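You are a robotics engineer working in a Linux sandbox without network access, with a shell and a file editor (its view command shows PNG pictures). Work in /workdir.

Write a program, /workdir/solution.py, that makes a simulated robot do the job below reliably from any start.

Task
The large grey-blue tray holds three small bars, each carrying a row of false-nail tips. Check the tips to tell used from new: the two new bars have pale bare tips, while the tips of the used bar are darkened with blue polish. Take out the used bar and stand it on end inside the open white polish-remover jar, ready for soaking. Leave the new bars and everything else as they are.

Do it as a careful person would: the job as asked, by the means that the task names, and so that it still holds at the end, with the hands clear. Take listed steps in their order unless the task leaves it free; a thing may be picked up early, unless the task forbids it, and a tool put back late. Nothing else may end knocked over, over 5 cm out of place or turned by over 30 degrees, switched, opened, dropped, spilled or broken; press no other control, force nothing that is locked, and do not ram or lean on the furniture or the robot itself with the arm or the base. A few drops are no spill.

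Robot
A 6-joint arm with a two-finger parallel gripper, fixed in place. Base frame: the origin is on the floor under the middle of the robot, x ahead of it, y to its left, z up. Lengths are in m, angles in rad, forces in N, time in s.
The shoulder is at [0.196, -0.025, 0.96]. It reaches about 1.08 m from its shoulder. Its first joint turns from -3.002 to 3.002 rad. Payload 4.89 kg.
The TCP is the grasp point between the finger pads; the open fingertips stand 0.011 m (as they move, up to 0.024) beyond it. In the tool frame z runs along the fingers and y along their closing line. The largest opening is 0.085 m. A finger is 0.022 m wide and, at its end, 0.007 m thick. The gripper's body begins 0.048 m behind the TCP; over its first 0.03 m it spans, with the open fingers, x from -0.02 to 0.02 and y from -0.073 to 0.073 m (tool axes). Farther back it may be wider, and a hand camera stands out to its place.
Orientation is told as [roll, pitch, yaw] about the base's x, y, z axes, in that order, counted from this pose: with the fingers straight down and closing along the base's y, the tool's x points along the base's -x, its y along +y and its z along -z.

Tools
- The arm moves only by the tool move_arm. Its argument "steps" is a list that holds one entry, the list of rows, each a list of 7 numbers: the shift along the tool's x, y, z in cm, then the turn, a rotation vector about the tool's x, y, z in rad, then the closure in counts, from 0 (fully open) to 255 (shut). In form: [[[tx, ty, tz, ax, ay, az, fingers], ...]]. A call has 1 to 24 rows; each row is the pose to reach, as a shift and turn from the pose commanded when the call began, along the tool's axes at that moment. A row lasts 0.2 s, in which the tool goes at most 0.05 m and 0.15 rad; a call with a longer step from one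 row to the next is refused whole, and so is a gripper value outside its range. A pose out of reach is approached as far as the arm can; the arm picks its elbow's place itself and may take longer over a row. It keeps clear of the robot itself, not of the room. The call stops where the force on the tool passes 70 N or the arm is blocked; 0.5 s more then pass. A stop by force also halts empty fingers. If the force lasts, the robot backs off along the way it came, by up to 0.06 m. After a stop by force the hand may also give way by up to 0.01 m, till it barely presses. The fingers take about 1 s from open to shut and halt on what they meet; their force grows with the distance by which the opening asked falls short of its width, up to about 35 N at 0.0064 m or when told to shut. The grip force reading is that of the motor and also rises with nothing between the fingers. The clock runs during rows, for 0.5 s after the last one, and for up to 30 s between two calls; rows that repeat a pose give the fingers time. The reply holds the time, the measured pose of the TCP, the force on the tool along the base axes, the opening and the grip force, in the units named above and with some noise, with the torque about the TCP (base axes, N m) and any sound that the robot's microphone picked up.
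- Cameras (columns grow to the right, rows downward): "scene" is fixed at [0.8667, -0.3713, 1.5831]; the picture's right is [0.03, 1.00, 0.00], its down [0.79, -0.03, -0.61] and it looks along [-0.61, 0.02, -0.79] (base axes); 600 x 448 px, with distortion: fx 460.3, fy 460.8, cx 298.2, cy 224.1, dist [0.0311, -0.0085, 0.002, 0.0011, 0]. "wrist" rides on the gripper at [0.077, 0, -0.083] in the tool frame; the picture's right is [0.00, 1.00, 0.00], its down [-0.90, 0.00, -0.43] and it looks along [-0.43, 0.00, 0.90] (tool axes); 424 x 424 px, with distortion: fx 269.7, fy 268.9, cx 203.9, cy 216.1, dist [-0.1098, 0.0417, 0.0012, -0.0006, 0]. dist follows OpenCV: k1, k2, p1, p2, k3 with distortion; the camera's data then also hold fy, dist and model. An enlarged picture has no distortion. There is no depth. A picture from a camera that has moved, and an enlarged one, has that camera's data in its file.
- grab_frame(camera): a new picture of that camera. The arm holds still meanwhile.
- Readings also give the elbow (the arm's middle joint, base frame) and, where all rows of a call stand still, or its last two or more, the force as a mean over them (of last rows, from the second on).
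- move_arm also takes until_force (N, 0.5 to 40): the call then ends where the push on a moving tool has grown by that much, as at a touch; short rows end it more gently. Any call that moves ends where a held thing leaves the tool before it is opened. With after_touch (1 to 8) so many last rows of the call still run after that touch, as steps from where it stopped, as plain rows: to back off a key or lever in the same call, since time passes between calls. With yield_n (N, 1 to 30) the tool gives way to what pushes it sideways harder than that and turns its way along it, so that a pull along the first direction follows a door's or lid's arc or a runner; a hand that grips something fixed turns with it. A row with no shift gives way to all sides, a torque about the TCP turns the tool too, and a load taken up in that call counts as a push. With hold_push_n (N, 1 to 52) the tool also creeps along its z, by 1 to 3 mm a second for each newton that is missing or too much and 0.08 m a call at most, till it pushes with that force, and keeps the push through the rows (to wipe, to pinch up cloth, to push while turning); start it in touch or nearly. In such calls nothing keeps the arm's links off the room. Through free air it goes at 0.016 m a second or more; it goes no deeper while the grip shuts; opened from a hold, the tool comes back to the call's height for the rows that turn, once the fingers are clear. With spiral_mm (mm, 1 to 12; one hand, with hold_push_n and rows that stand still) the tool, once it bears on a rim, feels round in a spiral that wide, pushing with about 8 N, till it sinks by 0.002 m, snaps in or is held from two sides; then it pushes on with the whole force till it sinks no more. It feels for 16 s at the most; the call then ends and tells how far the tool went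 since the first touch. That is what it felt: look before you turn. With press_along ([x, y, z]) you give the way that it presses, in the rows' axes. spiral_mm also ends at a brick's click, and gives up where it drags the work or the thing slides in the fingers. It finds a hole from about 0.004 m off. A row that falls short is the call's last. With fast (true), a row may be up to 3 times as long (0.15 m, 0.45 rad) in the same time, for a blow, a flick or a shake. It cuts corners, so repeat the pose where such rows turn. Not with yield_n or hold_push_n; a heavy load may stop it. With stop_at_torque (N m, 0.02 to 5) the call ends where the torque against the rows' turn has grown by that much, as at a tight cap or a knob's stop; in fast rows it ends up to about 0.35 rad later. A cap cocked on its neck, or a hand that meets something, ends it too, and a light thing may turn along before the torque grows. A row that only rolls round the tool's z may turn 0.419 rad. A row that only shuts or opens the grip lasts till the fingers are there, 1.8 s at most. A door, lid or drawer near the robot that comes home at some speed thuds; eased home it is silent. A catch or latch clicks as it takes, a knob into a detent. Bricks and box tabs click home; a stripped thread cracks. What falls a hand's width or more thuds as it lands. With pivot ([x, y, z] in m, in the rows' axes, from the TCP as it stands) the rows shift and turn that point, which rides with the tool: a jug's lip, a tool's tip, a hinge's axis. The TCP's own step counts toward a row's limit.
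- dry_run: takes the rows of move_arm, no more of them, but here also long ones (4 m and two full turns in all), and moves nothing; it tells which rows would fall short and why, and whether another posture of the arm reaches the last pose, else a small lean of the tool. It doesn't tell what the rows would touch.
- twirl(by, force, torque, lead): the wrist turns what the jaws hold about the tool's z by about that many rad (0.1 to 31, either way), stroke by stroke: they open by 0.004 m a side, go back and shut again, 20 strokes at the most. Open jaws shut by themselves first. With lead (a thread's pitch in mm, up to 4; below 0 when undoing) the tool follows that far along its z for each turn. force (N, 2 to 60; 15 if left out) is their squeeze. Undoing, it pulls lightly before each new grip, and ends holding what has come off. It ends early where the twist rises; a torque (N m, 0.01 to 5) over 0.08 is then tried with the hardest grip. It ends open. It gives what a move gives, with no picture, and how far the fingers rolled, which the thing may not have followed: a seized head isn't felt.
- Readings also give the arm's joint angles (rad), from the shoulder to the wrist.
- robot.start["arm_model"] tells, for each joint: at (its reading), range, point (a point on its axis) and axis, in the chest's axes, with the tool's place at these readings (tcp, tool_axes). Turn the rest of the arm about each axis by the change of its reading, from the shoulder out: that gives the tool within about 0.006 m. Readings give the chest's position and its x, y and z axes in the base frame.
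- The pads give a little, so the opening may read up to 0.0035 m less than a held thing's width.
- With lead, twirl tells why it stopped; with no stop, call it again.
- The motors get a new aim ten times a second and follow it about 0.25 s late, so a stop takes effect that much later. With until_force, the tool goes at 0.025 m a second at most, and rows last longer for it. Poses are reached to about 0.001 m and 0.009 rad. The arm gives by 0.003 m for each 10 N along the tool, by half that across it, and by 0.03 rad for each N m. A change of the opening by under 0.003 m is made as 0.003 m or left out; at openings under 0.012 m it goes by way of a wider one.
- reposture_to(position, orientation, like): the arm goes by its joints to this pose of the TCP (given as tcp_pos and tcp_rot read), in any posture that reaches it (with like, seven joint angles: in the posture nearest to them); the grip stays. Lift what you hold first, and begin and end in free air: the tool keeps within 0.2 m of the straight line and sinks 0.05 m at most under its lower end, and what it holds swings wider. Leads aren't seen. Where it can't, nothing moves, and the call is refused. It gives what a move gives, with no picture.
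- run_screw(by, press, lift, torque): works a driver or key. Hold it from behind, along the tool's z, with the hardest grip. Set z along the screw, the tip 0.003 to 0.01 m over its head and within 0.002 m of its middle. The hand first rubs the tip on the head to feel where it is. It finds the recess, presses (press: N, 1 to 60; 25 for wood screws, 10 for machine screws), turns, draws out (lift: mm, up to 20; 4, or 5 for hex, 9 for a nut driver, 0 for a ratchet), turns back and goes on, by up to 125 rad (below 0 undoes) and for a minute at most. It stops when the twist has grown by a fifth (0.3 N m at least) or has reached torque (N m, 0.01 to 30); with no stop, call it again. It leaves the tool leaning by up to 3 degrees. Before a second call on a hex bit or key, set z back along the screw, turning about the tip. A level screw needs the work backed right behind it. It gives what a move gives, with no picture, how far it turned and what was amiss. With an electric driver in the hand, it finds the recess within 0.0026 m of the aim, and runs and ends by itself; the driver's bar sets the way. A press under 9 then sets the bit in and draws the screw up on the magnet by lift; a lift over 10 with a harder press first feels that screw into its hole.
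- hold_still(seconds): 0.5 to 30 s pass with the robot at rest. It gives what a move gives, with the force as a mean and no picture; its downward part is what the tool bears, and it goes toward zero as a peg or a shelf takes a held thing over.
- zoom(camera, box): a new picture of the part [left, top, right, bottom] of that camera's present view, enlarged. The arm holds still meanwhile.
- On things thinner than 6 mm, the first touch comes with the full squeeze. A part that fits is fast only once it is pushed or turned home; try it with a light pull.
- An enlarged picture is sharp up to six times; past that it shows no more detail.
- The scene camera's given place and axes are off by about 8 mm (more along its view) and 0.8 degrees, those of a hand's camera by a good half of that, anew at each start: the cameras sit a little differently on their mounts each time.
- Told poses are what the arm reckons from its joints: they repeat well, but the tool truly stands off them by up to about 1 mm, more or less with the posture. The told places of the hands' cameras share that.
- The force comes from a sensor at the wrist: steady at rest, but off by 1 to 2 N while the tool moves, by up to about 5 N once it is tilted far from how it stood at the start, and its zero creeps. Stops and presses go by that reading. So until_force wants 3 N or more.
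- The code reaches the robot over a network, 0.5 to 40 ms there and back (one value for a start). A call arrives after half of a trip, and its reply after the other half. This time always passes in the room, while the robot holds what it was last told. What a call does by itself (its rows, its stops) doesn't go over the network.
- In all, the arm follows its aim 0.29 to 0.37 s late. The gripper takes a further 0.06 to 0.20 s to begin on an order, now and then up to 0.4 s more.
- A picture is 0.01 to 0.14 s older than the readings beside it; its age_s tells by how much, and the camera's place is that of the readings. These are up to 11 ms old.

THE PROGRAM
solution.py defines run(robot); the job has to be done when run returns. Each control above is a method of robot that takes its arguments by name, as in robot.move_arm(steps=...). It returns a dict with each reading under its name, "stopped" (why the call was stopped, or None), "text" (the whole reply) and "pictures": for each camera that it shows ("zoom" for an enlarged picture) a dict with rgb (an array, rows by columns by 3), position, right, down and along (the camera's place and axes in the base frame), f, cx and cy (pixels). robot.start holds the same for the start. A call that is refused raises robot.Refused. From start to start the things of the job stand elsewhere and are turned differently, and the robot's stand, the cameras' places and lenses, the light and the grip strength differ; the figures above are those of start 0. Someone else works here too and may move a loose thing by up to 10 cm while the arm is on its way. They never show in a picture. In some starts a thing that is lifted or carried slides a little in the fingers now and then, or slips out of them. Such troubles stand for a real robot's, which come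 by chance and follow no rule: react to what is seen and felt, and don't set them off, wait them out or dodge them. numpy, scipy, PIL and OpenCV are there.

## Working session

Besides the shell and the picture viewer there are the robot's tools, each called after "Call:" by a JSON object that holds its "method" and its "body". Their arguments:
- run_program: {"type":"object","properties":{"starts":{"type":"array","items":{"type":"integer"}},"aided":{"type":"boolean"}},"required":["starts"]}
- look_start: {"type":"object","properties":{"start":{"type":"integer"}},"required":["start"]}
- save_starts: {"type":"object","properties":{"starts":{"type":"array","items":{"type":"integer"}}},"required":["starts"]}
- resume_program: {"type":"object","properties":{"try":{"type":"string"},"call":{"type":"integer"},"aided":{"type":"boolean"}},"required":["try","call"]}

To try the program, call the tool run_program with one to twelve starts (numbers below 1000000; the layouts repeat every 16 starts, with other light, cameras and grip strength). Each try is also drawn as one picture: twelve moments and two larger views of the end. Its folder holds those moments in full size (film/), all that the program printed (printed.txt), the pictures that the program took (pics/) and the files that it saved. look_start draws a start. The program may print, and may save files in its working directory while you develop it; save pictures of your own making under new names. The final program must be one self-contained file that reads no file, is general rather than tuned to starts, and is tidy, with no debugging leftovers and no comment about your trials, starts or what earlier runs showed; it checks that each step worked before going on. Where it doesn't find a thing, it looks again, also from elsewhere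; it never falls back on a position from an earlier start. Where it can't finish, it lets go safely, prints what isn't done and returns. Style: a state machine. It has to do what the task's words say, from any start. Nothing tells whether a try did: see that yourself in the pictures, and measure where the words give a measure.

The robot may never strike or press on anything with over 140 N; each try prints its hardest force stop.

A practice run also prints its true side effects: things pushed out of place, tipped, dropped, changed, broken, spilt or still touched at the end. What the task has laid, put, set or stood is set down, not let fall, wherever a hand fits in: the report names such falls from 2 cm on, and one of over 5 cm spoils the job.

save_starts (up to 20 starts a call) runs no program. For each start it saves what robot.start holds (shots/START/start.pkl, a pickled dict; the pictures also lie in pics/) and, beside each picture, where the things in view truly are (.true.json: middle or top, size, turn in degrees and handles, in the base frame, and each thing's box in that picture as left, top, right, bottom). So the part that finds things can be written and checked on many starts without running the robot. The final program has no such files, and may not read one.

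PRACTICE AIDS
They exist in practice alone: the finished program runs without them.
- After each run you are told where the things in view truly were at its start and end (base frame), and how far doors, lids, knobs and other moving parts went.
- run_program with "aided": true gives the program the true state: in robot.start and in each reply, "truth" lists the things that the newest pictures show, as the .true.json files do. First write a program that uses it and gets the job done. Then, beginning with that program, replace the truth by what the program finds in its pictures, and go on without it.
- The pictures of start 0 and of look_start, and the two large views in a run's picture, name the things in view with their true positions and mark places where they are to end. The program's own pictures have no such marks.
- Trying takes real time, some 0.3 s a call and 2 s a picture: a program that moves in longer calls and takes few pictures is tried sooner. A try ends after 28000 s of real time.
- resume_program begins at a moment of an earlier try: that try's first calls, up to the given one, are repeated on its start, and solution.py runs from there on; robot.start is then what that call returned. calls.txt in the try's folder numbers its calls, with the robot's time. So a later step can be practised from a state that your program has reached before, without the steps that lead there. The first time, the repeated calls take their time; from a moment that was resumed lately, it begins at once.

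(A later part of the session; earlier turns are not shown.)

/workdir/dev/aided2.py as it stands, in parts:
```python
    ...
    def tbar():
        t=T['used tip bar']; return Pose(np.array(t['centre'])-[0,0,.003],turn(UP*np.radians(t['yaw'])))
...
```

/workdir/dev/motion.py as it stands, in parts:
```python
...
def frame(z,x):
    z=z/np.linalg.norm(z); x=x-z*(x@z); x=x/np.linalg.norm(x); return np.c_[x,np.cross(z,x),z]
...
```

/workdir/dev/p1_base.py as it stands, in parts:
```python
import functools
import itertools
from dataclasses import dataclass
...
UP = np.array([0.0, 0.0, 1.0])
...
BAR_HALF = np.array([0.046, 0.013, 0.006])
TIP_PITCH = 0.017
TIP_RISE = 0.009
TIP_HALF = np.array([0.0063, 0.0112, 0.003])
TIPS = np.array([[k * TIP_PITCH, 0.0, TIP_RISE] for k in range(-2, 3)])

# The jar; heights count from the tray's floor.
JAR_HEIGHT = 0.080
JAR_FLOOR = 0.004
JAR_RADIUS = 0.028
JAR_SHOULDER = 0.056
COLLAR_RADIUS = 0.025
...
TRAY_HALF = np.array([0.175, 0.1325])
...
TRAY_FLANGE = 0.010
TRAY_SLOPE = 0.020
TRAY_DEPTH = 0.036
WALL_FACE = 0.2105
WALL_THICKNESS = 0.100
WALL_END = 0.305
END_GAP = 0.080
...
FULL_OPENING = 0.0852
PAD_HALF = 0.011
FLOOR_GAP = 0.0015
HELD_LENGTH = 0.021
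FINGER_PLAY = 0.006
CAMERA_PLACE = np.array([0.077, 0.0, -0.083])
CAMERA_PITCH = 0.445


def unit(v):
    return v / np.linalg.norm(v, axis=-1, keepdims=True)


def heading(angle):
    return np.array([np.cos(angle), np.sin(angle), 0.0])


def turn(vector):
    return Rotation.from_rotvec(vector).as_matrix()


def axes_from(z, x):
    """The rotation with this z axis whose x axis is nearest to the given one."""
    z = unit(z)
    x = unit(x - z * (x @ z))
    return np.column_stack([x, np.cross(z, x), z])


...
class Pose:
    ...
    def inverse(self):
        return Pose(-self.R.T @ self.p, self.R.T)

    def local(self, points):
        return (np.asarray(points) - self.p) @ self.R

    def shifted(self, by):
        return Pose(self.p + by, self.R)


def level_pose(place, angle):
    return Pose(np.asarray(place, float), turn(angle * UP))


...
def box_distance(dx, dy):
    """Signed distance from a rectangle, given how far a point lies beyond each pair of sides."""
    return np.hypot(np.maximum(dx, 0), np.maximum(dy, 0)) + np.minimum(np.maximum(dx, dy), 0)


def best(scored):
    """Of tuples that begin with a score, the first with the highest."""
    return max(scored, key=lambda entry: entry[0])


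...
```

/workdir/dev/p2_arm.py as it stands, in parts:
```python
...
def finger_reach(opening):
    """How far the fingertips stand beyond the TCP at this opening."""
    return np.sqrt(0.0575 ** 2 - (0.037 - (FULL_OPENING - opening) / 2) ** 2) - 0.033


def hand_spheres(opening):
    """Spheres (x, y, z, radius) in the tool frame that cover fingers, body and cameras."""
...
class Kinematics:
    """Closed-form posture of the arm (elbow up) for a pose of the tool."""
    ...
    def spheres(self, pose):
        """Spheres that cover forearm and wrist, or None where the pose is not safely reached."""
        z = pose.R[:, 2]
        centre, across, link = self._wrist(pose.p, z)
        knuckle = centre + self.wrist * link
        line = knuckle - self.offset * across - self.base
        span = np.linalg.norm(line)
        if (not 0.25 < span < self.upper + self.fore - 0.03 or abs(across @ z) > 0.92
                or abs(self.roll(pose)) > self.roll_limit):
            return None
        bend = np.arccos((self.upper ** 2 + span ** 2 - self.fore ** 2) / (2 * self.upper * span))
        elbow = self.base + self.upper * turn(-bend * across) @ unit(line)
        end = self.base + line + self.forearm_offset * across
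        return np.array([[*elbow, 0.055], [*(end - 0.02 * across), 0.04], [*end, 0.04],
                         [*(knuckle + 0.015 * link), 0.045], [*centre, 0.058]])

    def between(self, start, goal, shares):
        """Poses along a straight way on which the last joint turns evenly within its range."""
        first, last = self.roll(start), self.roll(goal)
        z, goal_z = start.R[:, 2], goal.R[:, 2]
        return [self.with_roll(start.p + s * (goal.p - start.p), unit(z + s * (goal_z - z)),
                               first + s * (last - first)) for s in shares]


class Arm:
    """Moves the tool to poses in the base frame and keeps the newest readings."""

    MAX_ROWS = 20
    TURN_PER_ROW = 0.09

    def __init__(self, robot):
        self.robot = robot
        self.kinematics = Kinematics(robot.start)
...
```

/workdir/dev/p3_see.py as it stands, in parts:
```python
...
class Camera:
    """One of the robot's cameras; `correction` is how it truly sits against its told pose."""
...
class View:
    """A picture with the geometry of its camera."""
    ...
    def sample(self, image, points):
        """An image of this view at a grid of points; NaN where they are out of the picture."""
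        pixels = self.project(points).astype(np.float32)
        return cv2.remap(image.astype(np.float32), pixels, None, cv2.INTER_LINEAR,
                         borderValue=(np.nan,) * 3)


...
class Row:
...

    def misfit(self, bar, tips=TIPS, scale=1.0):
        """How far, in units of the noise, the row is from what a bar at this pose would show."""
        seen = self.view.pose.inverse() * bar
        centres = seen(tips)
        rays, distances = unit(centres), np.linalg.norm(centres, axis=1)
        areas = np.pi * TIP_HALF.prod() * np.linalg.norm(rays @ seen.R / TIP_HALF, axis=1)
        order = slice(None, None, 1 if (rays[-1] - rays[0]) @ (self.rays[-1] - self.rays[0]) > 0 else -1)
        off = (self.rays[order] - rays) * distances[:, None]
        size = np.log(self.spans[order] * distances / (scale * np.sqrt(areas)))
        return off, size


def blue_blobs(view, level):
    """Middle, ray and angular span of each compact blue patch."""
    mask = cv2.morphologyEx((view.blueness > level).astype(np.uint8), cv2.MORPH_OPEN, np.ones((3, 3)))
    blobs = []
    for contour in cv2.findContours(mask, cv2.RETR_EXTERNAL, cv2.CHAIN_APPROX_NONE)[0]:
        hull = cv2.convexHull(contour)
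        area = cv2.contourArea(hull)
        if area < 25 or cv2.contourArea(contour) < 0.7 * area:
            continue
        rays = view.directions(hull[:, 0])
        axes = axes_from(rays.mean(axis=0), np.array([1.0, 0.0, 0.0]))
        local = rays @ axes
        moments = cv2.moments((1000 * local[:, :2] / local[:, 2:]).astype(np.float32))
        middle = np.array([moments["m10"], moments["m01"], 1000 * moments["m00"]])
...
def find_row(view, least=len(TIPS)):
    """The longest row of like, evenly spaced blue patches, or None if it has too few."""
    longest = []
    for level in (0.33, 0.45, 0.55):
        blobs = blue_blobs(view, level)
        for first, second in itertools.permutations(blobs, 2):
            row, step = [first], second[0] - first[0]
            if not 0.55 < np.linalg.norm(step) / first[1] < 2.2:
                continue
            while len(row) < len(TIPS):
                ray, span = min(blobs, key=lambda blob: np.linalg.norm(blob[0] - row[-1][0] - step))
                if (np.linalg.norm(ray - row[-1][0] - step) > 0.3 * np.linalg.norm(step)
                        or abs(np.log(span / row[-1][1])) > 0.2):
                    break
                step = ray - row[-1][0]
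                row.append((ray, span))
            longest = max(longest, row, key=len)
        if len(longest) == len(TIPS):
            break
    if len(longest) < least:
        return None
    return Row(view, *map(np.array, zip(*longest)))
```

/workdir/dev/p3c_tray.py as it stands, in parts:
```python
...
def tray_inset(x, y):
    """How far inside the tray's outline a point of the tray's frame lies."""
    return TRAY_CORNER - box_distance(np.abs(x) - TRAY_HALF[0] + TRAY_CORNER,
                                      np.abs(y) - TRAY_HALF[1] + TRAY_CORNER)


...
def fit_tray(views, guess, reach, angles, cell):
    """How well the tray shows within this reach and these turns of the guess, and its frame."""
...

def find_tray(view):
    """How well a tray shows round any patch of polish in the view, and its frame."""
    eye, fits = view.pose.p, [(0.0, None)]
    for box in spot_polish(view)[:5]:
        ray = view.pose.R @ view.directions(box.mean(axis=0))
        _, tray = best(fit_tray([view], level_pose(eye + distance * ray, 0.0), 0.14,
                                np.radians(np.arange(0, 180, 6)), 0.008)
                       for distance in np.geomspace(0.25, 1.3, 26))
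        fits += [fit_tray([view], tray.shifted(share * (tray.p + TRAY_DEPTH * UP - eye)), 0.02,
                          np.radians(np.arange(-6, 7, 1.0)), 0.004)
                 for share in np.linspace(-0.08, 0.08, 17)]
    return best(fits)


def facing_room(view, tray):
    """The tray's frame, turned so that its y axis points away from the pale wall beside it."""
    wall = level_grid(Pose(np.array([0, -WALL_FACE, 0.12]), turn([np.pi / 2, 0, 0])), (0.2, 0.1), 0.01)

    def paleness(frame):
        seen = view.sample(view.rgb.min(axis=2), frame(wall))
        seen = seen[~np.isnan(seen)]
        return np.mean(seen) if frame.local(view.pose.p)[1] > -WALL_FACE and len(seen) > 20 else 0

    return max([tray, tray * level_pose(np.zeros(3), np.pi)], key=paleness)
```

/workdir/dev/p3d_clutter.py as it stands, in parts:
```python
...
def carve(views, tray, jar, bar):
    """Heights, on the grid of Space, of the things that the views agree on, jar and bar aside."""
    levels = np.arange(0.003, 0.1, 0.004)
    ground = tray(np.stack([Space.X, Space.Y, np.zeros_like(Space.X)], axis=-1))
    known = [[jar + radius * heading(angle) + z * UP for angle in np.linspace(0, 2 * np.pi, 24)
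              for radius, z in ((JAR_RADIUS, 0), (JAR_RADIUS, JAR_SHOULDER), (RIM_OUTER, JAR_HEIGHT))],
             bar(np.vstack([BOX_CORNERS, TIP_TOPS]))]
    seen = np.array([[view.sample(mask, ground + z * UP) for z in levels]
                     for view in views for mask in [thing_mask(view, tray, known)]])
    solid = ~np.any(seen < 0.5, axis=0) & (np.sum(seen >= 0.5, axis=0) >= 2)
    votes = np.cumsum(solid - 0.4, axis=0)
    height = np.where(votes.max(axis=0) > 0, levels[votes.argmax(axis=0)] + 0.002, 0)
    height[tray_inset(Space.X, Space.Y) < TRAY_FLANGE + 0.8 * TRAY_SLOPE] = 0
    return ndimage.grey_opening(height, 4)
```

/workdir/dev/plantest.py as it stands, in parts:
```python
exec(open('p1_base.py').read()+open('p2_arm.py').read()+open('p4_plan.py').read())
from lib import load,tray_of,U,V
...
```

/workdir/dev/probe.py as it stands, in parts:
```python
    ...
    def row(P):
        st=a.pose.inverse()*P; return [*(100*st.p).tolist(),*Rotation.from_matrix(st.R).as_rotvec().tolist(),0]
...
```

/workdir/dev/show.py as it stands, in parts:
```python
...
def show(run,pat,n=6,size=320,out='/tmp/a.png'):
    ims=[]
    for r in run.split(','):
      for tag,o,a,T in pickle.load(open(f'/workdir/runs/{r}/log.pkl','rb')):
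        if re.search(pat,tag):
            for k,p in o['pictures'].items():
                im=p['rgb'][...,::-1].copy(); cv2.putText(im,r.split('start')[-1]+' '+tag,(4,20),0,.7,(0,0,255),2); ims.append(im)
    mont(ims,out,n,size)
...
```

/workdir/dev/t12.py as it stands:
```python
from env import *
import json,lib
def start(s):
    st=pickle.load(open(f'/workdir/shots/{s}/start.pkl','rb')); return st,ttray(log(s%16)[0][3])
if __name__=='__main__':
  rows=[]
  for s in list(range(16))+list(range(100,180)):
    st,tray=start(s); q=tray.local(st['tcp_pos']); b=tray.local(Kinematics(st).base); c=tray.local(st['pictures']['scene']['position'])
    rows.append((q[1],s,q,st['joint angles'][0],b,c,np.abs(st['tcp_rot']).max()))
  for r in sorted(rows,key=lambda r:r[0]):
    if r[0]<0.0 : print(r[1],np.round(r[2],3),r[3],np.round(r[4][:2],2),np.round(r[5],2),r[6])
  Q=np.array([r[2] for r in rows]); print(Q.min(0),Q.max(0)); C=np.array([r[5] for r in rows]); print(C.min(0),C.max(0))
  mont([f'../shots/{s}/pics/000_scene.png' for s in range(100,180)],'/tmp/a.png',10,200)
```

View /tmp/a.png

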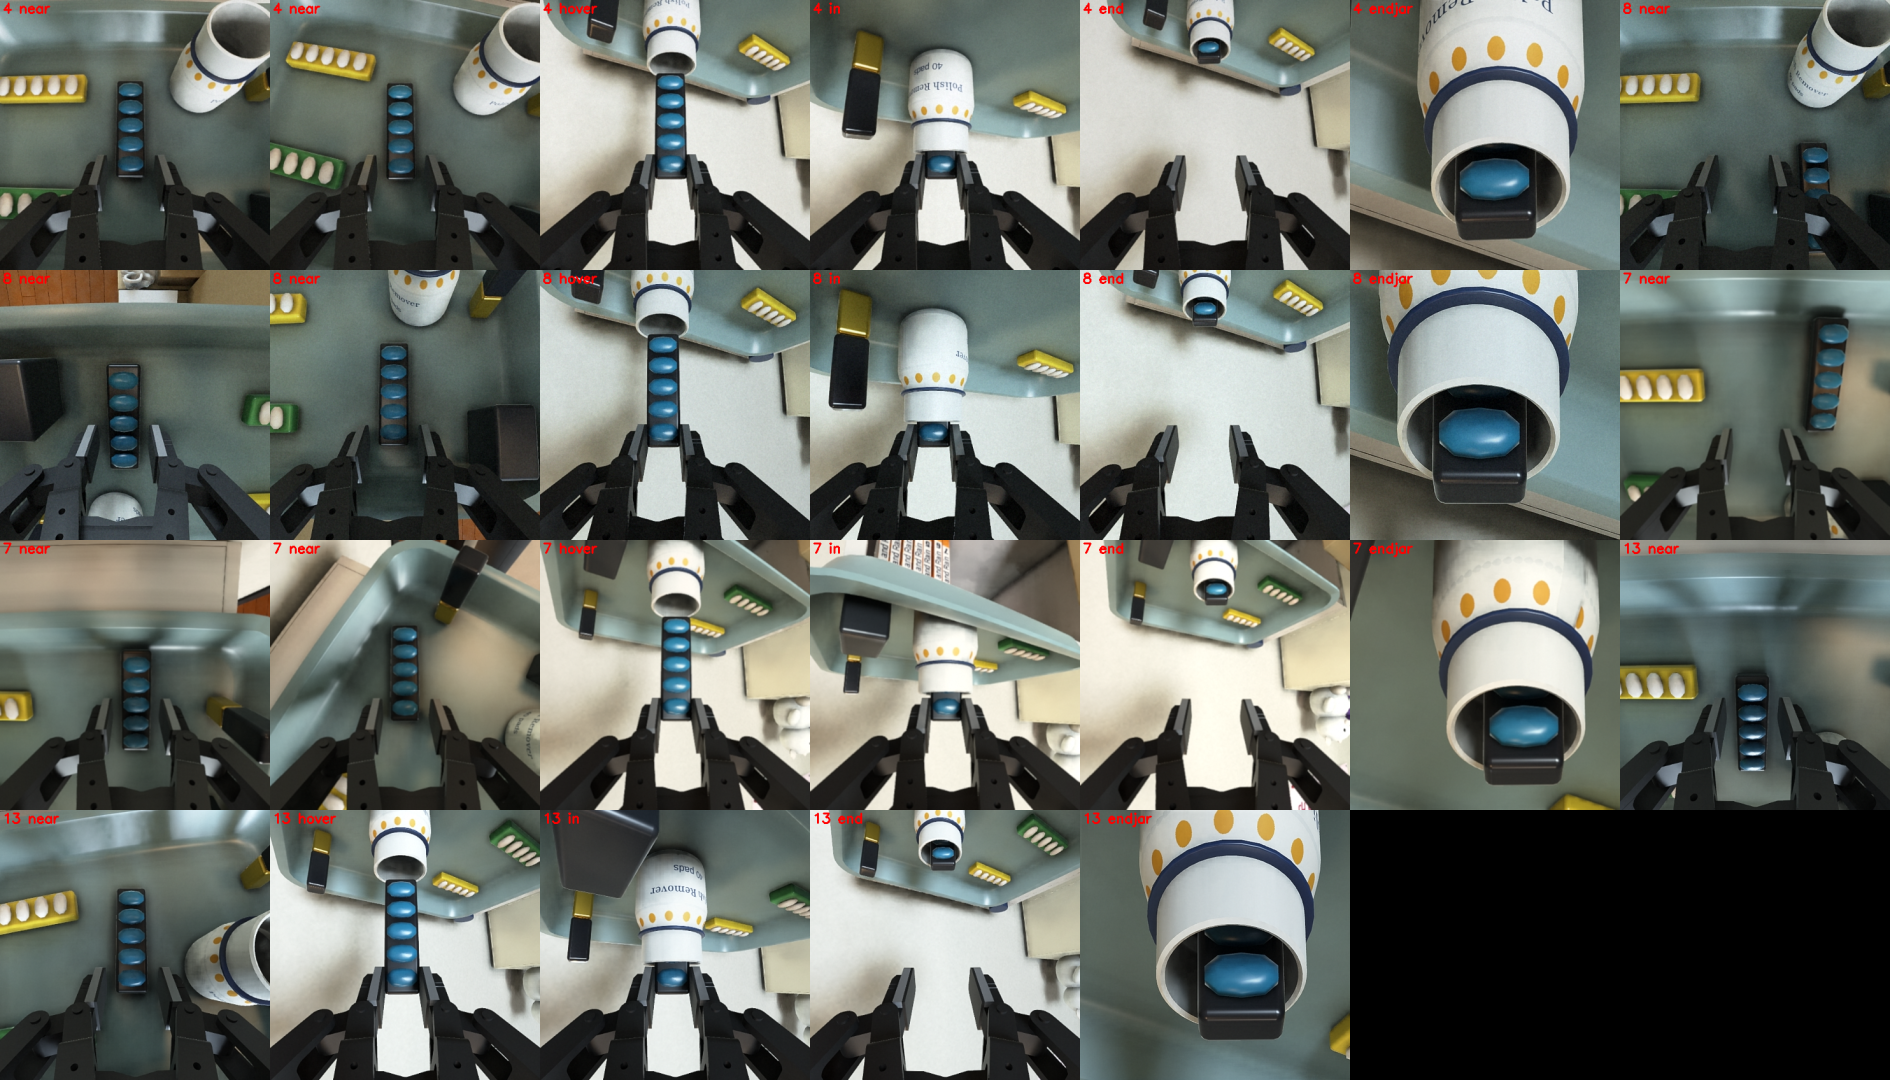

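```bash
cd /workdir/dev; cp -r /workdir/dev /tmp/dev_bak
python3 - <<'EOF'
s=open('p1_base.py').read()
s=s.replace('''TIPS = np.array([[k * TIP_PITCH, 0.0, TIP_RISE] for k in range(-2, 3)])
''','''TIPS = np.array([[k * TIP_PITCH, 0.0, TIP_RISE] for k in range(-2, 3)])
BAR_OUTLINE = np.vstack([np.array(list(itertools.product((-1, 1), repeat=3))) * BAR_HALF,
                         TIPS + [0, 0, TIP_HALF[2]]])
BAR_SPHERES = np.array([(x, y, 0.002, 0.008) for x in np.linspace(-0.04, 0.04, 11)
                        for y in (-0.006, 0.006)])
''')
s=s.replace('''CAMERA_PITCH = 0.445

''','''CAMERA_PITCH = 0.445

# The distances that the hand keeps at the least.
WALL_MARGIN = 0.012
THING_MARGIN = 0.003


# ---------------------------------------------------------------- geometry
''')
open('p1_base.py','w').write(s)

s=open('p2_arm.py').read()
s=s.replace('''        end = self.base + line + self.forearm_offset * across
        return np.array([[*elbow, 0.055], [*(end - 0.02 * across), 0.04], [*end, 0.04],
                         [*(knuckle + 0.015 * link), 0.045], [*centre, 0.058]])
''','''        end = self.base + line + self.forearm_offset * across
        return np.array([[*elbow, 0.055], *([*p, 0.04] for p in np.linspace(elbow, end, 9)),
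                         [*(end - 0.02 * across), 0.04], [*(knuckle + 0.015 * link), 0.045],
                         [*centre, 0.058]])
''')
i=s.index('class Arm:')
s=s[:i]+'''class Halted(Exception):
    """A move ended before its goal."""


class Arm:
    """Moves the tool to poses in the base frame and keeps the newest readings."""

    MAX_ROWS = 20
    TURN_PER_ROW = 0.09
    SHUT = 255

    def __init__(self, robot):
        self.robot = robot
        self.kinematics = Kinematics(robot.start)
        self.closure = 0
        self._read(robot.start)

    @property
    def holding(self):
        return self.closure == self.SHUT and self.opening > 0.012

    def _read(self, reply):
        turned = Rotation.from_euler("xyz", reply["tcp_rot"]).as_matrix()
        self.pose = Pose(np.array(reply["tcp_pos"], float), turned @ np.diag([-1.0, 1.0, -1.0]))
        self.opening = reply["width"]
        self.stopped = reply["stopped"]

    def _steps(self, poses):
        steps = [self.pose.inverse() * pose for pose in poses]
        return [[[*(100 * step.p).tolist(), *Rotation.from_matrix(step.R).as_rotvec().tolist(),
                  self.closure] for step in steps]]

    def _send(self, poses, **options):
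        self._read(self.robot.move_arm(steps=self._steps(poses), **options))
        miss = self.pose.inverse() * poses[-1]
        if self.stopped or np.linalg.norm(miss.p) > 0.008 or angle_of(miss.R) > 0.04:
            raise Halted(self.stopped or "the pose was not reached")

    def can_reach(self, poses):
        return "would fall short" not in self.robot.dry_run(steps=self._steps(poses))["text"]

    def move(self, goal, speed=0.15, **options):
        """Go straight to the goal, easing in and out."""
        probe = self.kinematics.between(self.pose, goal, np.linspace(0, 1, 9))
        swing = 8 * max(angle_of(a.R.T @ b.R) for a, b in zip(probe, probe[1:]))
        length = np.linalg.norm(goal.p - self.pose.p)
        count = int(max(length / (0.2 * speed), swing / self.TURN_PER_ROW)) + 2
        share = np.linspace(0, 1, count + 1)[1:]
        share -= 0.4 * np.sin(2 * np.pi * share) / (2 * np.pi)
        way = self.kinematics.between(self.pose, goal, share) + [goal]
        for first in range(0, len(way), self.MAX_ROWS):
            self._send(way[first:first + self.MAX_ROWS], **options)

    def feel(self, goal):
        """Go slowly to the goal or to the first touch; tells how much of the way is left."""
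        with contextlib.suppress(Halted):
            self.move(goal, 0.02, until_force=4)
        return np.linalg.norm(goal.p - self.pose.p)

    def rise(self, by, speed=0.08):
        self.move(self.pose.shifted(by * UP), speed)

    def set_opening(self, opening):
        self.closure = int(np.clip(round(self.SHUT * (1 - opening / FULL_OPENING)), 0, self.SHUT))
        with contextlib.suppress(Halted):
            self._send([self.pose] * 4)
'''
open('p2_arm.py','w').write(s)

s=open('p1_base.py').read()
s=s.replace("import functools\n","import contextlib\nimport functools\n")
s=s.replace('''def axes_from(z, x):''','''def angle_of(rotation):
    return Rotation.from_matrix(rotation).magnitude()


def axes_from(z, x):''')
s=s.replace('''    def shifted(self, by):
        return Pose(self.p + by, self.R)
''','''    def shifted(self, by):
        return Pose(self.p + by, self.R)

    def carry(self, spheres):
        return np.column_stack([self(spheres[:, :3]), spheres[:, 3]])
''')
open('p1_base.py','w').write(s)

s=open('p3_see.py').read()
s=s.replace('''    longest = []
    for level in (0.33, 0.45, 0.55):
        blobs = blue_blobs(view, level)
''','''    longest = []
    for level in (0.33, 0.45, 0.55):
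        blobs = blue_blobs(view, level)
        longest = longest or sorted(blobs, key=lambda blob: blob[1])[-1:]
''')
s=s.replace('''    def misfit(self, bar, tips=TIPS, scale=1.0):
        """How far, in units of the noise, the row is from what a bar at this pose would show."""
        seen = self.view.pose.inverse() * bar
        centres = seen(tips)''','''    def misfit(self, bar, scale=1.0):
        """How far each tip is seen from where a bar at this pose has it, and how much too large."""
        seen = self.view.pose.inverse() * bar
        centres = seen(TIPS)''')
s=s.replace('''        return off, size

''','''        return off, size

    def lying_bar(self):
        """A first guess at the pose of a level bar, its distance judged by the tips."""
        rays = self.rays @ self.view.pose.R.T
        steps = rays / -rays[:, 2:]
        line = steps[-1] - steps[0]
        if len(rays) > 2:
            drop = TIP_PITCH * (len(rays) - 1) / np.linalg.norm(line)
        else:
            area = np.pi * TIP_HALF.prod() * np.linalg.norm(rays[0] / [0.008, 0.008, TIP_HALF[2]])
            drop = -rays[0, 2] * TIP_BLOOM * np.sqrt(area) / self.spans.max()
        return level_pose(self.view.pose.p + drop * steps.mean(axis=0) - TIP_RISE * UP,
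                          np.arctan2(line[1], line[0]))

''')
s+='''

def calibrate(camera, rows):
    """Fit a level bar, and how the camera sits on the hand, to rows seen from several sides."""
    guess = rows[0].lying_bar()

    def settle(x):
        camera.correction = Pose(x[:3], turn(x[3:6]))
        return guess * level_pose(x[6:9], x[9])

    def residuals(x):
        bar = settle(x)
        offs = [row.misfit(bar)[0] for row in rows]
        return np.concatenate([x[:3] / 0.004, x[3:6] / 0.008,
                               *(off.mean(axis=0) / 0.0005 for off in offs),
                               *((off - off.mean(axis=0)).ravel() / 0.00015 for off in offs)])

    return settle(least_squares(residuals, np.zeros(10), x_scale=0.01, loss="soft_l1").x)


def fit_bar(rows, guess):
    """The bar's pose, free in all but the roll about its length."""

    def pose(x):
        return guess * Pose(x[:3], turn([0, x[3], x[4]]))

    def residuals(x):
        misfits = [row.misfit(pose(x), TIP_BLOOM + x[5]) for row in rows]
        return np.concatenate([x[5:] / 0.01, *(off.ravel() / 0.00012 for off, _ in misfits),
                               *(size / 0.012 for _, size in misfits)])

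    return pose(least_squares(residuals, np.zeros(6), x_scale=0.01, loss="soft_l1").x)


def disagreement(rows, bar):
    """How far the worst of the rows lies from a bar at this pose."""
    return max(np.linalg.norm(row.misfit(bar)[0], axis=1).mean() for row in rows)


def tips_shown(view, bar):
    """For each tip of a bar at this pose, the share of it that the view shows blue."""
    spots = TIPS[:, None] + np.linspace(-0.008, 0.008, 9)[:, None] * [0, 1, 0]
    return np.mean(view.sample(view.blueness, bar(spots)) > 0.3, axis=1)
'''
open('p3_see.py','w').write(s)
s=open('p1_base.py').read()
s=s.replace("TIPS = np.array([[k","TIP_BLOOM = 1.05  # how much larger than it is a tip's blue patch looks\nTIPS = np.array([[k")
open('p1_base.py','w').write(s)

s=open('p3c_tray.py').read()
i=s.index('def find_tray'); j=s.index('def facing_room')
s=s[:i]+'''def find_tray(view, row):
    """How well a tray shows round this row of tips, and its frame."""
    under = row.lying_bar().p - BAR_HALF[2] * UP
    shares = np.linspace(-0.08, 0.08, 9) if len(row.rays) < 3 else [0.0]
    _, tray = best(fit_tray([view], level_pose(under + share * (under - view.pose.p), 0.0), 0.14,
                            np.radians(np.arange(0, 180, 3)), 0.004) for share in shares)
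    return fit_tray([view], tray, 0.012, np.radians(np.arange(-3, 3.5, 0.5)), 0.002)


'''+s[j:]
open('p3c_tray.py','w').write(s)
s=open('p3d_clutter.py').read()
s=s.replace("bar(np.vstack([BOX_CORNERS, TIP_TOPS]))","bar(BAR_OUTLINE)")
open('p3d_clutter.py','w').write(s)
EOF
cat > p4_plan.py <<'EOF'
# ---------------------------------------------------------------- planning

class Space:
    """Free room in and round the tray, whose frame has its y axis pointing away from the wall."""

    CELL = 0.002
    XS = np.arange(-0.2, 0.2, CELL)
    YS = np.arange(-0.16, 0.16, CELL)
    ZS = np.arange(0.0, 0.13, CELL)
    X, Y = np.meshgrid(XS, YS, indexing="ij")

    def __init__(self, tray, kinematics, jar=None, clutter=0.0):
        self.tray, self.kinematics = tray, kinematics
        self.far_end = -np.sign(tray.local(kinematics.base)[0])
        inset = tray_inset(self.X, self.Y)
        height = TRAY_DEPTH * np.clip(1 - (inset - TRAY_FLANGE) / TRAY_SLOPE, 0, 1) * (inset > 0)
        height = np.maximum(height, clutter)
        if jar is not None:
            x, y, _ = tray.local(jar)
            radius = np.hypot(self.X - x, self.Y - y)
            height = np.maximum(height, np.select([radius < COLLAR_RADIUS, radius < JAR_RADIUS],
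                                                  [JAR_HEIGHT, JAR_SHOULDER]))
        self.distance = ndimage.distance_transform_edt(self.ZS >= height[..., None], self.CELL)
        self.distance -= self.CELL / 2

    def direction(self, x, y, z):
        """A vector of the tray's frame, with x counted away from the robot."""
        return self.tray.R @ [x * self.far_end, y, z]

    def point(self, x, y, z):
        return self.tray.p + self.direction(x, y, z)

    def clearance(self, pose, spheres):
        """Least distance of spheres that ride with the pose from the things in the tray."""
        points = self.tray.local(pose(spheres[:, :3]))
        index = (points - [self.XS[0], self.YS[0], 0]) / self.CELL
        distance = ndimage.map_coordinates(self.distance, index.T, order=1, mode="nearest")
        outside = np.linalg.norm(index - np.clip(index, 0, np.array(self.distance.shape) - 1), axis=1)
        return np.min(np.hypot(distance, outside * self.CELL) - spheres[:, 3])

    def arm_clearance(self, pose):
        """Least distance of arm and hand from the room; negative where the pose is out of reach."""
        arm = self.kinematics.spheres(pose)
        if arm is None:
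            return -1.0
        spheres = np.vstack([arm, pose.carry(HAND_BULK)])
        x, y, _ = (self.tray.local(spheres[:, :3]) * [self.far_end, 1, 1]).T
        wall = box_distance(-WALL_END - x, np.abs(y + WALL_FACE + WALL_THICKNESS / 2) - WALL_THICKNESS / 2)
        return np.min(np.minimum(wall, TRAY_HALF[0] + END_GAP - x) - spheres[:, 3])

    def rate(self, pose, spheres):
        """Clearance as a multiple of the margins that are wanted; from 1 on a pose is usable."""
        room = self.arm_clearance(pose) / WALL_MARGIN
        return min(room, self.clearance(pose, spheres) / THING_MARGIN) if room > 0 else room

    def rate_way(self, poses, spheres):
        return min(self.rate(pose, spheres) for start, goal in zip(poses, poses[1:])
                   for pose in self.kinematics.between(start, goal, np.linspace(0, 1, 14)))


def plan_way(space, start, goal, spheres):
    """Poses that lead to the goal: first up, then across, round the open side if need be."""
    enough = min(3.0, space.rate(goal, spheres), space.arm_clearance(start) / WALL_MARGIN) - 0.2
    ways = []
    for bulge, rise in itertools.product((0.0, 0.06, 0.12, 0.2), (0.0, 0.04, 0.08, 0.12, 0.16)):
        way = [start.shifted(rise * UP), goal]
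        if bulge:
            middle, = space.kinematics.between(*way, [0.5])
            way.insert(1, middle.shifted(space.direction(0, bulge, bulge / 3)))
        ways.append((space.rate_way(way, spheres), way if rise else way[1:]))
        if ways[-1][0] >= enough:
            break
    rating, way = best(ways)
    if rating < min(0.5, enough):
        raise Halted("no free way")
    return way


def entry_ways(space, start):
    """Ways from the start, round the wall's end, to the open side of the tray; the safest first."""
    height = max(start.p[2] - space.tray.p[2], 0.25)
    lobby = space.point(-0.2, 0.15, height)
    asides = [start.p + space.direction(*reach * heading(angle))
              for reach in (0.05, 0.1, 0.15) for angle in np.radians(np.arange(75, 196, 15))]
    ways = [[start.p, lobby]] + [[start.p, aside, space.point(-WALL_END - gap, -0.08, height), lobby]
                                 for aside in asides for gap in (0.08, 0.11, 0.14)]

    @functools.lru_cache(maxsize=None)
    def risk(*place):
        return np.exp(-max(space.arm_clearance(Pose(np.array(place), start.R)), -0.1) / 0.015)

    def cost(way):
        return sum(np.linalg.norm(b - a) * (0.02 + np.mean([risk(*p) for p in np.linspace(a, b, 12)]))
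                   for a, b in zip(way, way[1:]))

    return [[Pose(place, start.R) for place in way[1:]] for way in sorted(ways, key=cost)]


def viewing_pose(eye, aim, top):
    """Tool pose from which the hand's camera sees `aim` well clear of the fingers."""
    look = turn([0, -CAMERA_PITCH - 0.15, 0])
    R = axes_from(aim - eye, top) @ look.T
    return Pose(eye - R @ CAMERA_PLACE, R)


@dataclass
class Grasp:
    tool: Pose
    opening: float
    rating: float


def grasp_pose(bar, floor, sign, lean, place):
    """Tool pose whose fingertips end beside `place` on the bar's axis, and the bar's width there.

    The camera stands out along the bar the way that `sign` says, and the fingers point that way
    by `lean` from straight down.
    """
    along = sign * unit(bar.R[:, 0] * [1, 1, 0])
    across = np.cross(UP, along)
    outline = bar(BAR_OUTLINE) @ across
    tips = bar([sign * place, 0, 0])
    tips += ((outline.max() + outline.min()) / 2 - tips @ across) * across
    tips[2] = max(floor, tips[2] - BAR_HALF[2] - 0.002) + FLOOR_GAP + PAD_HALF * abs(np.sin(lean))
    z = np.sin(lean) * along - np.cos(lean) * UP
    return Pose(tips - finger_reach(np.ptp(outline)) * z, axes_from(z, along)), np.ptp(outline)


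def end_grasp(space, bar):
    """The best leaning grasp on an end of the bar, from which it can be stood up in the jar."""
    grasps = []
    for sign, degrees in itertools.product((1, -1), (36, 31, 42)):
        lean = np.radians(degrees)
        place = HELD_LENGTH - BAR_HALF[0] - PAD_HALF * np.cos(lean)
        tool, width = grasp_pose(bar, space.tray.p[2], sign, lean, place)
        opening = width + 2 * FINGER_PLAY
        rating = min(space.rate(tool, hand_spheres(opening)), 2.5) - 0.02 * abs(degrees - 36)
        grasps.append(Grasp(tool, opening, rating))
    return max(grasps, key=lambda grasp: grasp.rating)


def carrying_grasps(space, bar):
    """Usable grasps anywhere on the bar, the best first."""
    grasps = []
    for sign, degrees, place, play in itertools.product(
            (1, -1), range(-40, 41, 8), np.linspace(-0.04, 0.04, 11), (FINGER_PLAY, 0.003)):
        tool, width = grasp_pose(bar, space.tray.p[2], sign, np.radians(degrees), place)
        rating = space.rate(tool, hand_spheres(width + 2 * play))
        if rating >= 1:
            rating = (min(rating, 2.0) - 12 * abs(place) - 0.01 * abs(degrees - 8)
                      - 150 * (FINGER_PLAY - play))
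            grasps.append(Grasp(tool, width + 2 * play, rating))
    return sorted(grasps, key=lambda grasp: -grasp.rating)


def loaded_spheres(held, opening):
    return np.vstack([hand_spheres(opening), held.carry(BAR_SPHERES)])


def resting_places(space, bar):
    """Free places where the bar can lie flat, the nearest first."""
    steps = np.arange(-0.15, 0.151, 0.01)
    moves = itertools.product(steps, steps, np.radians(np.arange(-90, 91, 10)))
    angle = np.arctan2(bar.R[1, 0], bar.R[0, 0])
    for dx, dy, by in sorted(moves, key=lambda move: np.hypot(*move[:2]) + 0.03 * abs(move[2])):
        place = level_pose([bar.p[0] + dx, bar.p[1] + dy, space.tray.p[2] + BAR_HALF[2]], angle + by)
        x, y, _ = space.tray.local(place.p)
        if tray_inset(x, y) > 0.05 and space.clearance(place, BAR_SPHERES) > 0.008:
            yield place


def carry_height(space, start, goal, spheres):
    """The least lift at which hand and bar pass freely from start to goal, or None."""
    for lift in (0.012, 0.03, 0.06, 0.095):
        if space.rate_way([start.shifted(lift * UP), goal.shifted(lift * UP)], spheres) >= 0.9:
            return lift
    return None


@dataclass
class Shift:
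    grasp: Grasp
    place: Pose
    lift: float


def plan_shift(space, bar):
    """How to bring the bar to a place where one of its ends is free, or None."""
    grasps = carrying_grasps(space, bar)[:12]
    for place in resting_places(space, bar) if grasps else ():
        if end_grasp(space, place).rating < 2.3:
            continue
        for grasp in grasps:
            held = grasp.tool.inverse() * bar
            goal = place * held.inverse()
            if space.rate(goal, hand_spheres(grasp.opening)) >= 1:
                lift = carry_height(space, grasp.tool, goal, loaded_spheres(held, grasp.opening))
                if lift:
                    return Shift(grasp, place, lift)
    return None


def upright_pose(held, jar, bearing, height):
    """Tool pose that stands the held bar over the jar's axis, its foot this high over the tray.

    The hand's body then lies from the jar in the direction `bearing`.
    """
    down = held.R[:, 0] * np.sign(held.p @ held.R[:, 0])
    foot = held([0, 0, 0.001]) + BAR_HALF[0] * down
    R = axes_from(-UP, -heading(bearing)) @ axes_from(down, np.array([0.0, 0.0, 1.0])).T
    return Pose(jar + height * UP - R @ foot, R)


def seated_height(held):
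    """How low the bar's foot can go: to the jar's floor, or till the pads all but touch the rim."""
    pose = upright_pose(held, np.zeros(3), 0.0, 0.0)
    pads = pose([[x, 0, finger_reach(2 * BAR_HALF[1])] for x in (-PAD_HALF, PAD_HALF)])
    return max(JAR_FLOOR, JAR_HEIGHT + FLOOR_GAP - pads[:, 2].min())


def insertion_bearing(space, held, jar):
    """The side from which the hand best holds the bar over the jar, or None."""
    x, y, _ = space.direction(-0.5, 0.9, 0)
    wanted = np.arctan2(y, x)
    body = hand_spheres(RELEASE_OPENING)
    body = body[body[:, 2] < -0.04]
    sides = [(0.0, None)]
    for off in np.radians(np.arange(-100, 101, 10)):
        tool = upright_pose(held, jar, wanted + off, seated_height(held))
        rating = min(space.rate(tool, body), space.arm_clearance(tool.shifted(0.1 * UP)) / WALL_MARGIN)
        if rating >= 1:
            sides.append((min(rating, 3) - 0.3 * abs(off), wanted + off))
    return best(sides)[1]
EOF
python3 - <<'EOF'
s=open('p1_base.py').read()
s=s.replace("CAMERA_PLACE =","RELEASE_OPENING = 0.040\nHAND_BULK = np.array([[0.085, 0, -0.096, 0.022], [0, 0.05, -0.05, 0.025], [0, -0.05, -0.05, 0.025]])\nCAMERA_PLACE =")
open('p1_base.py','w').write(s)
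EOF
cat > t23.py <<'EOF'
from t12 import *
# view_pose equivalence
CAMERA_MOUNT=Pose(CAMERA_PLACE,np.column_stack([[0,1,0],[-np.cos(CAMERA_PITCH),0,-np.sin(CAMERA_PITCH)],[-np.sin(CAMERA_PITCH),0,np.cos(CAMERA_PITCH)]]))
def view_pose(eye,aim,top):
    along=unit(aim-eye); down=-unit(top-along*(top@along))
    cam=Pose(eye,np.column_stack([np.cross(down,along),down,along])@turn([-0.15,0,0]))
    return cam*CAMERA_MOUNT.inverse()
e=np.array([.1,.2,.3]); a,b=view_pose(e,0*e,V),viewing_pose(e,0*e,V); print(a.p-b.p,angle_of(a.R.T@b.R))
for s in range(16):
    L=log(s); cam=Camera(None,'w'); rows=[]
    for tag,o,a,T in L[1:]:
        if tag in('view0bar','view1bar','view2bar','view3bar'):
            r=find_row(View(pic(o),cam))
            if r: rows.append(r)
    bar=calibrate(cam,rows); out=[]
    print(s,np.round((bar.p-tbar(L[0][3]).p)*1e3,1),'dis %.2f'%(1e3*disagreement(rows,bar)),end=' ')
    for tag,o,a,T in L[1:]:
        if tag=='near':
            v=View(pic(o),cam); b=tbar(T)
            print('|',np.round(tips_shown(v,b)*9).astype(int),*['%.2f'%tips_shown(v,b*level_pose(d,0)).mean() for d in([0,0,0],[0,.004,0],[0,-.004,0],[.005,0,0],[-.005,0,0])],end=' ')
        if tag=='shut': held=Pose(a[0],a[1]).inverse()*tbar(T)
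        if tag=='in': print('IN',np.round(tips_shown(View(pic(o),cam),Pose(a[0],a[1])*held)*9).astype(int),end='')
    print()
EOF
python3 t23.py
```

```text
[-0.0191 -0.0104  0.0259] 0.29999999999999993
0 [0.6 0.4 0.7] dis 0.23 | [9 9 9 9 9] 1.00 0.89 0.89 0.40 0.69 | [9 9 9 9 9] 1.00 0.89 0.89 1.00 0.89 IN [0 0 0 0 9]
1 [ 0.3  0.7 -0.3] dis 0.29 | [9 9 9 9 9] 1.00 0.89 0.89 0.89 0.87 IN [0 0 0 0 6]
2 [ 0.6  0.4 -0.4] dis 0.32 | [9 9 9 9 9] 1.00 0.89 0.89 0.84 0.91 IN [0 0 0 0 7]
3 [0.5 0.  0.9] dis 0.22 | [9 9 9 9 9] 1.00 0.89 0.89 0.78 0.96 IN [0 0 0 0 6]
4 [ 0.1  0.4 -0.1] dis 0.33 | [9 9 9 9 9] 1.00 0.96 0.89 0.78 0.91 | [9 9 9 9 9] 1.00 0.89 0.89 0.87 0.89 IN [0 0 0 0 7]
5 [-1.2 -0.4 -0.8] dis 0.28 | [1 1 2 4 0] 0.18 0.07 0.24 0.00 0.24 | [9 9 9 7 7] 0.91 0.80 0.80 0.80 0.82 | [9 9 9 9 9] 1.00 0.89 0.89 0.20 1.00 IN [0 0 0 0 8]
6 [ 0.4 -0.1  0.7] dis 0.27 | [9 9 9 9 9] 1.00 0.89 0.89 0.91 0.91 IN [9 9 9 9 9]
7 [-0.4  0.5 -1.3] dis 0.22 | [9 9 9 9 9] 1.00 0.89 0.89 0.84 0.80 | [9 9 9 9 9] 1.00 0.89 0.84 0.69 0.91 | [9 9 9 9 7] 0.96 0.91 0.78 0.91 0.89 IN [0 0 0 0 7]
8 [-0.9 -1.  -0.5] dis 0.34 | [9 9 0 0 3] 0.47 0.38 0.42 0.11 0.64 | [9 9 9 7 6] 0.89 0.82 0.80 0.82 0.78 | [9 9 9 9 9] 1.00 0.80 0.98 0.24 0.96 IN [0 0 9 0 8]
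9 [ 0.3  0.7 -0.5] dis 0.28 | [9 9 9 9 9] 1.00 0.93 0.82 0.44 0.78 | [9 9 9 9 9] 1.00 1.00 0.80 0.87 0.93 IN [0 0 0 0 8]
10 [-0.1  0.3 -0.2] dis 0.30 | [9 9 9 9 9] 1.00 0.89 0.89 0.78 0.98 | [9 9 9 9 9] 1.00 0.89 0.89 0.69 1.00 IN [0 0 0 0 7]
11 [-1.1  0.8  0.3] dis 0.37 | [9 9 9 9 9] 1.00 0.96 0.87 0.89 0.89 IN [0 0 3 0 6]
12 [-0.3 -0.3  0.4] dis 0.24 | [9 9 9 9 9] 1.00 0.89 0.89 0.82 0.91 IN [0 0 0 0 6]
13 [0.2 0.6 1.1] dis 0.14 | [9 9 9 9 9] 1.00 0.91 0.78 0.29 0.82 | [9 9 9 9 9] 1.00 0.96 0.82 0.87 0.87 IN [0 0 0 0 6]
14 [-0.   0.7 -1. ] dis 0.37 | [9 9 9 7 7] 0.91 0.80 0.78 0.93 0.51 | [9 9 9 9 9] 1.00 0.89 0.87 0.98 0.20 | [9 9 9 9 7] 0.96 0.84 0.82 0.89 0.91 IN [0 0 0 0 7]
15 [-0.3 -0.2 -1. ] dis 0.20 | [9 9 9 9 9] 1.00 0.89 0.89 0.73 0.98 IN [0 0 0 0 6]
```

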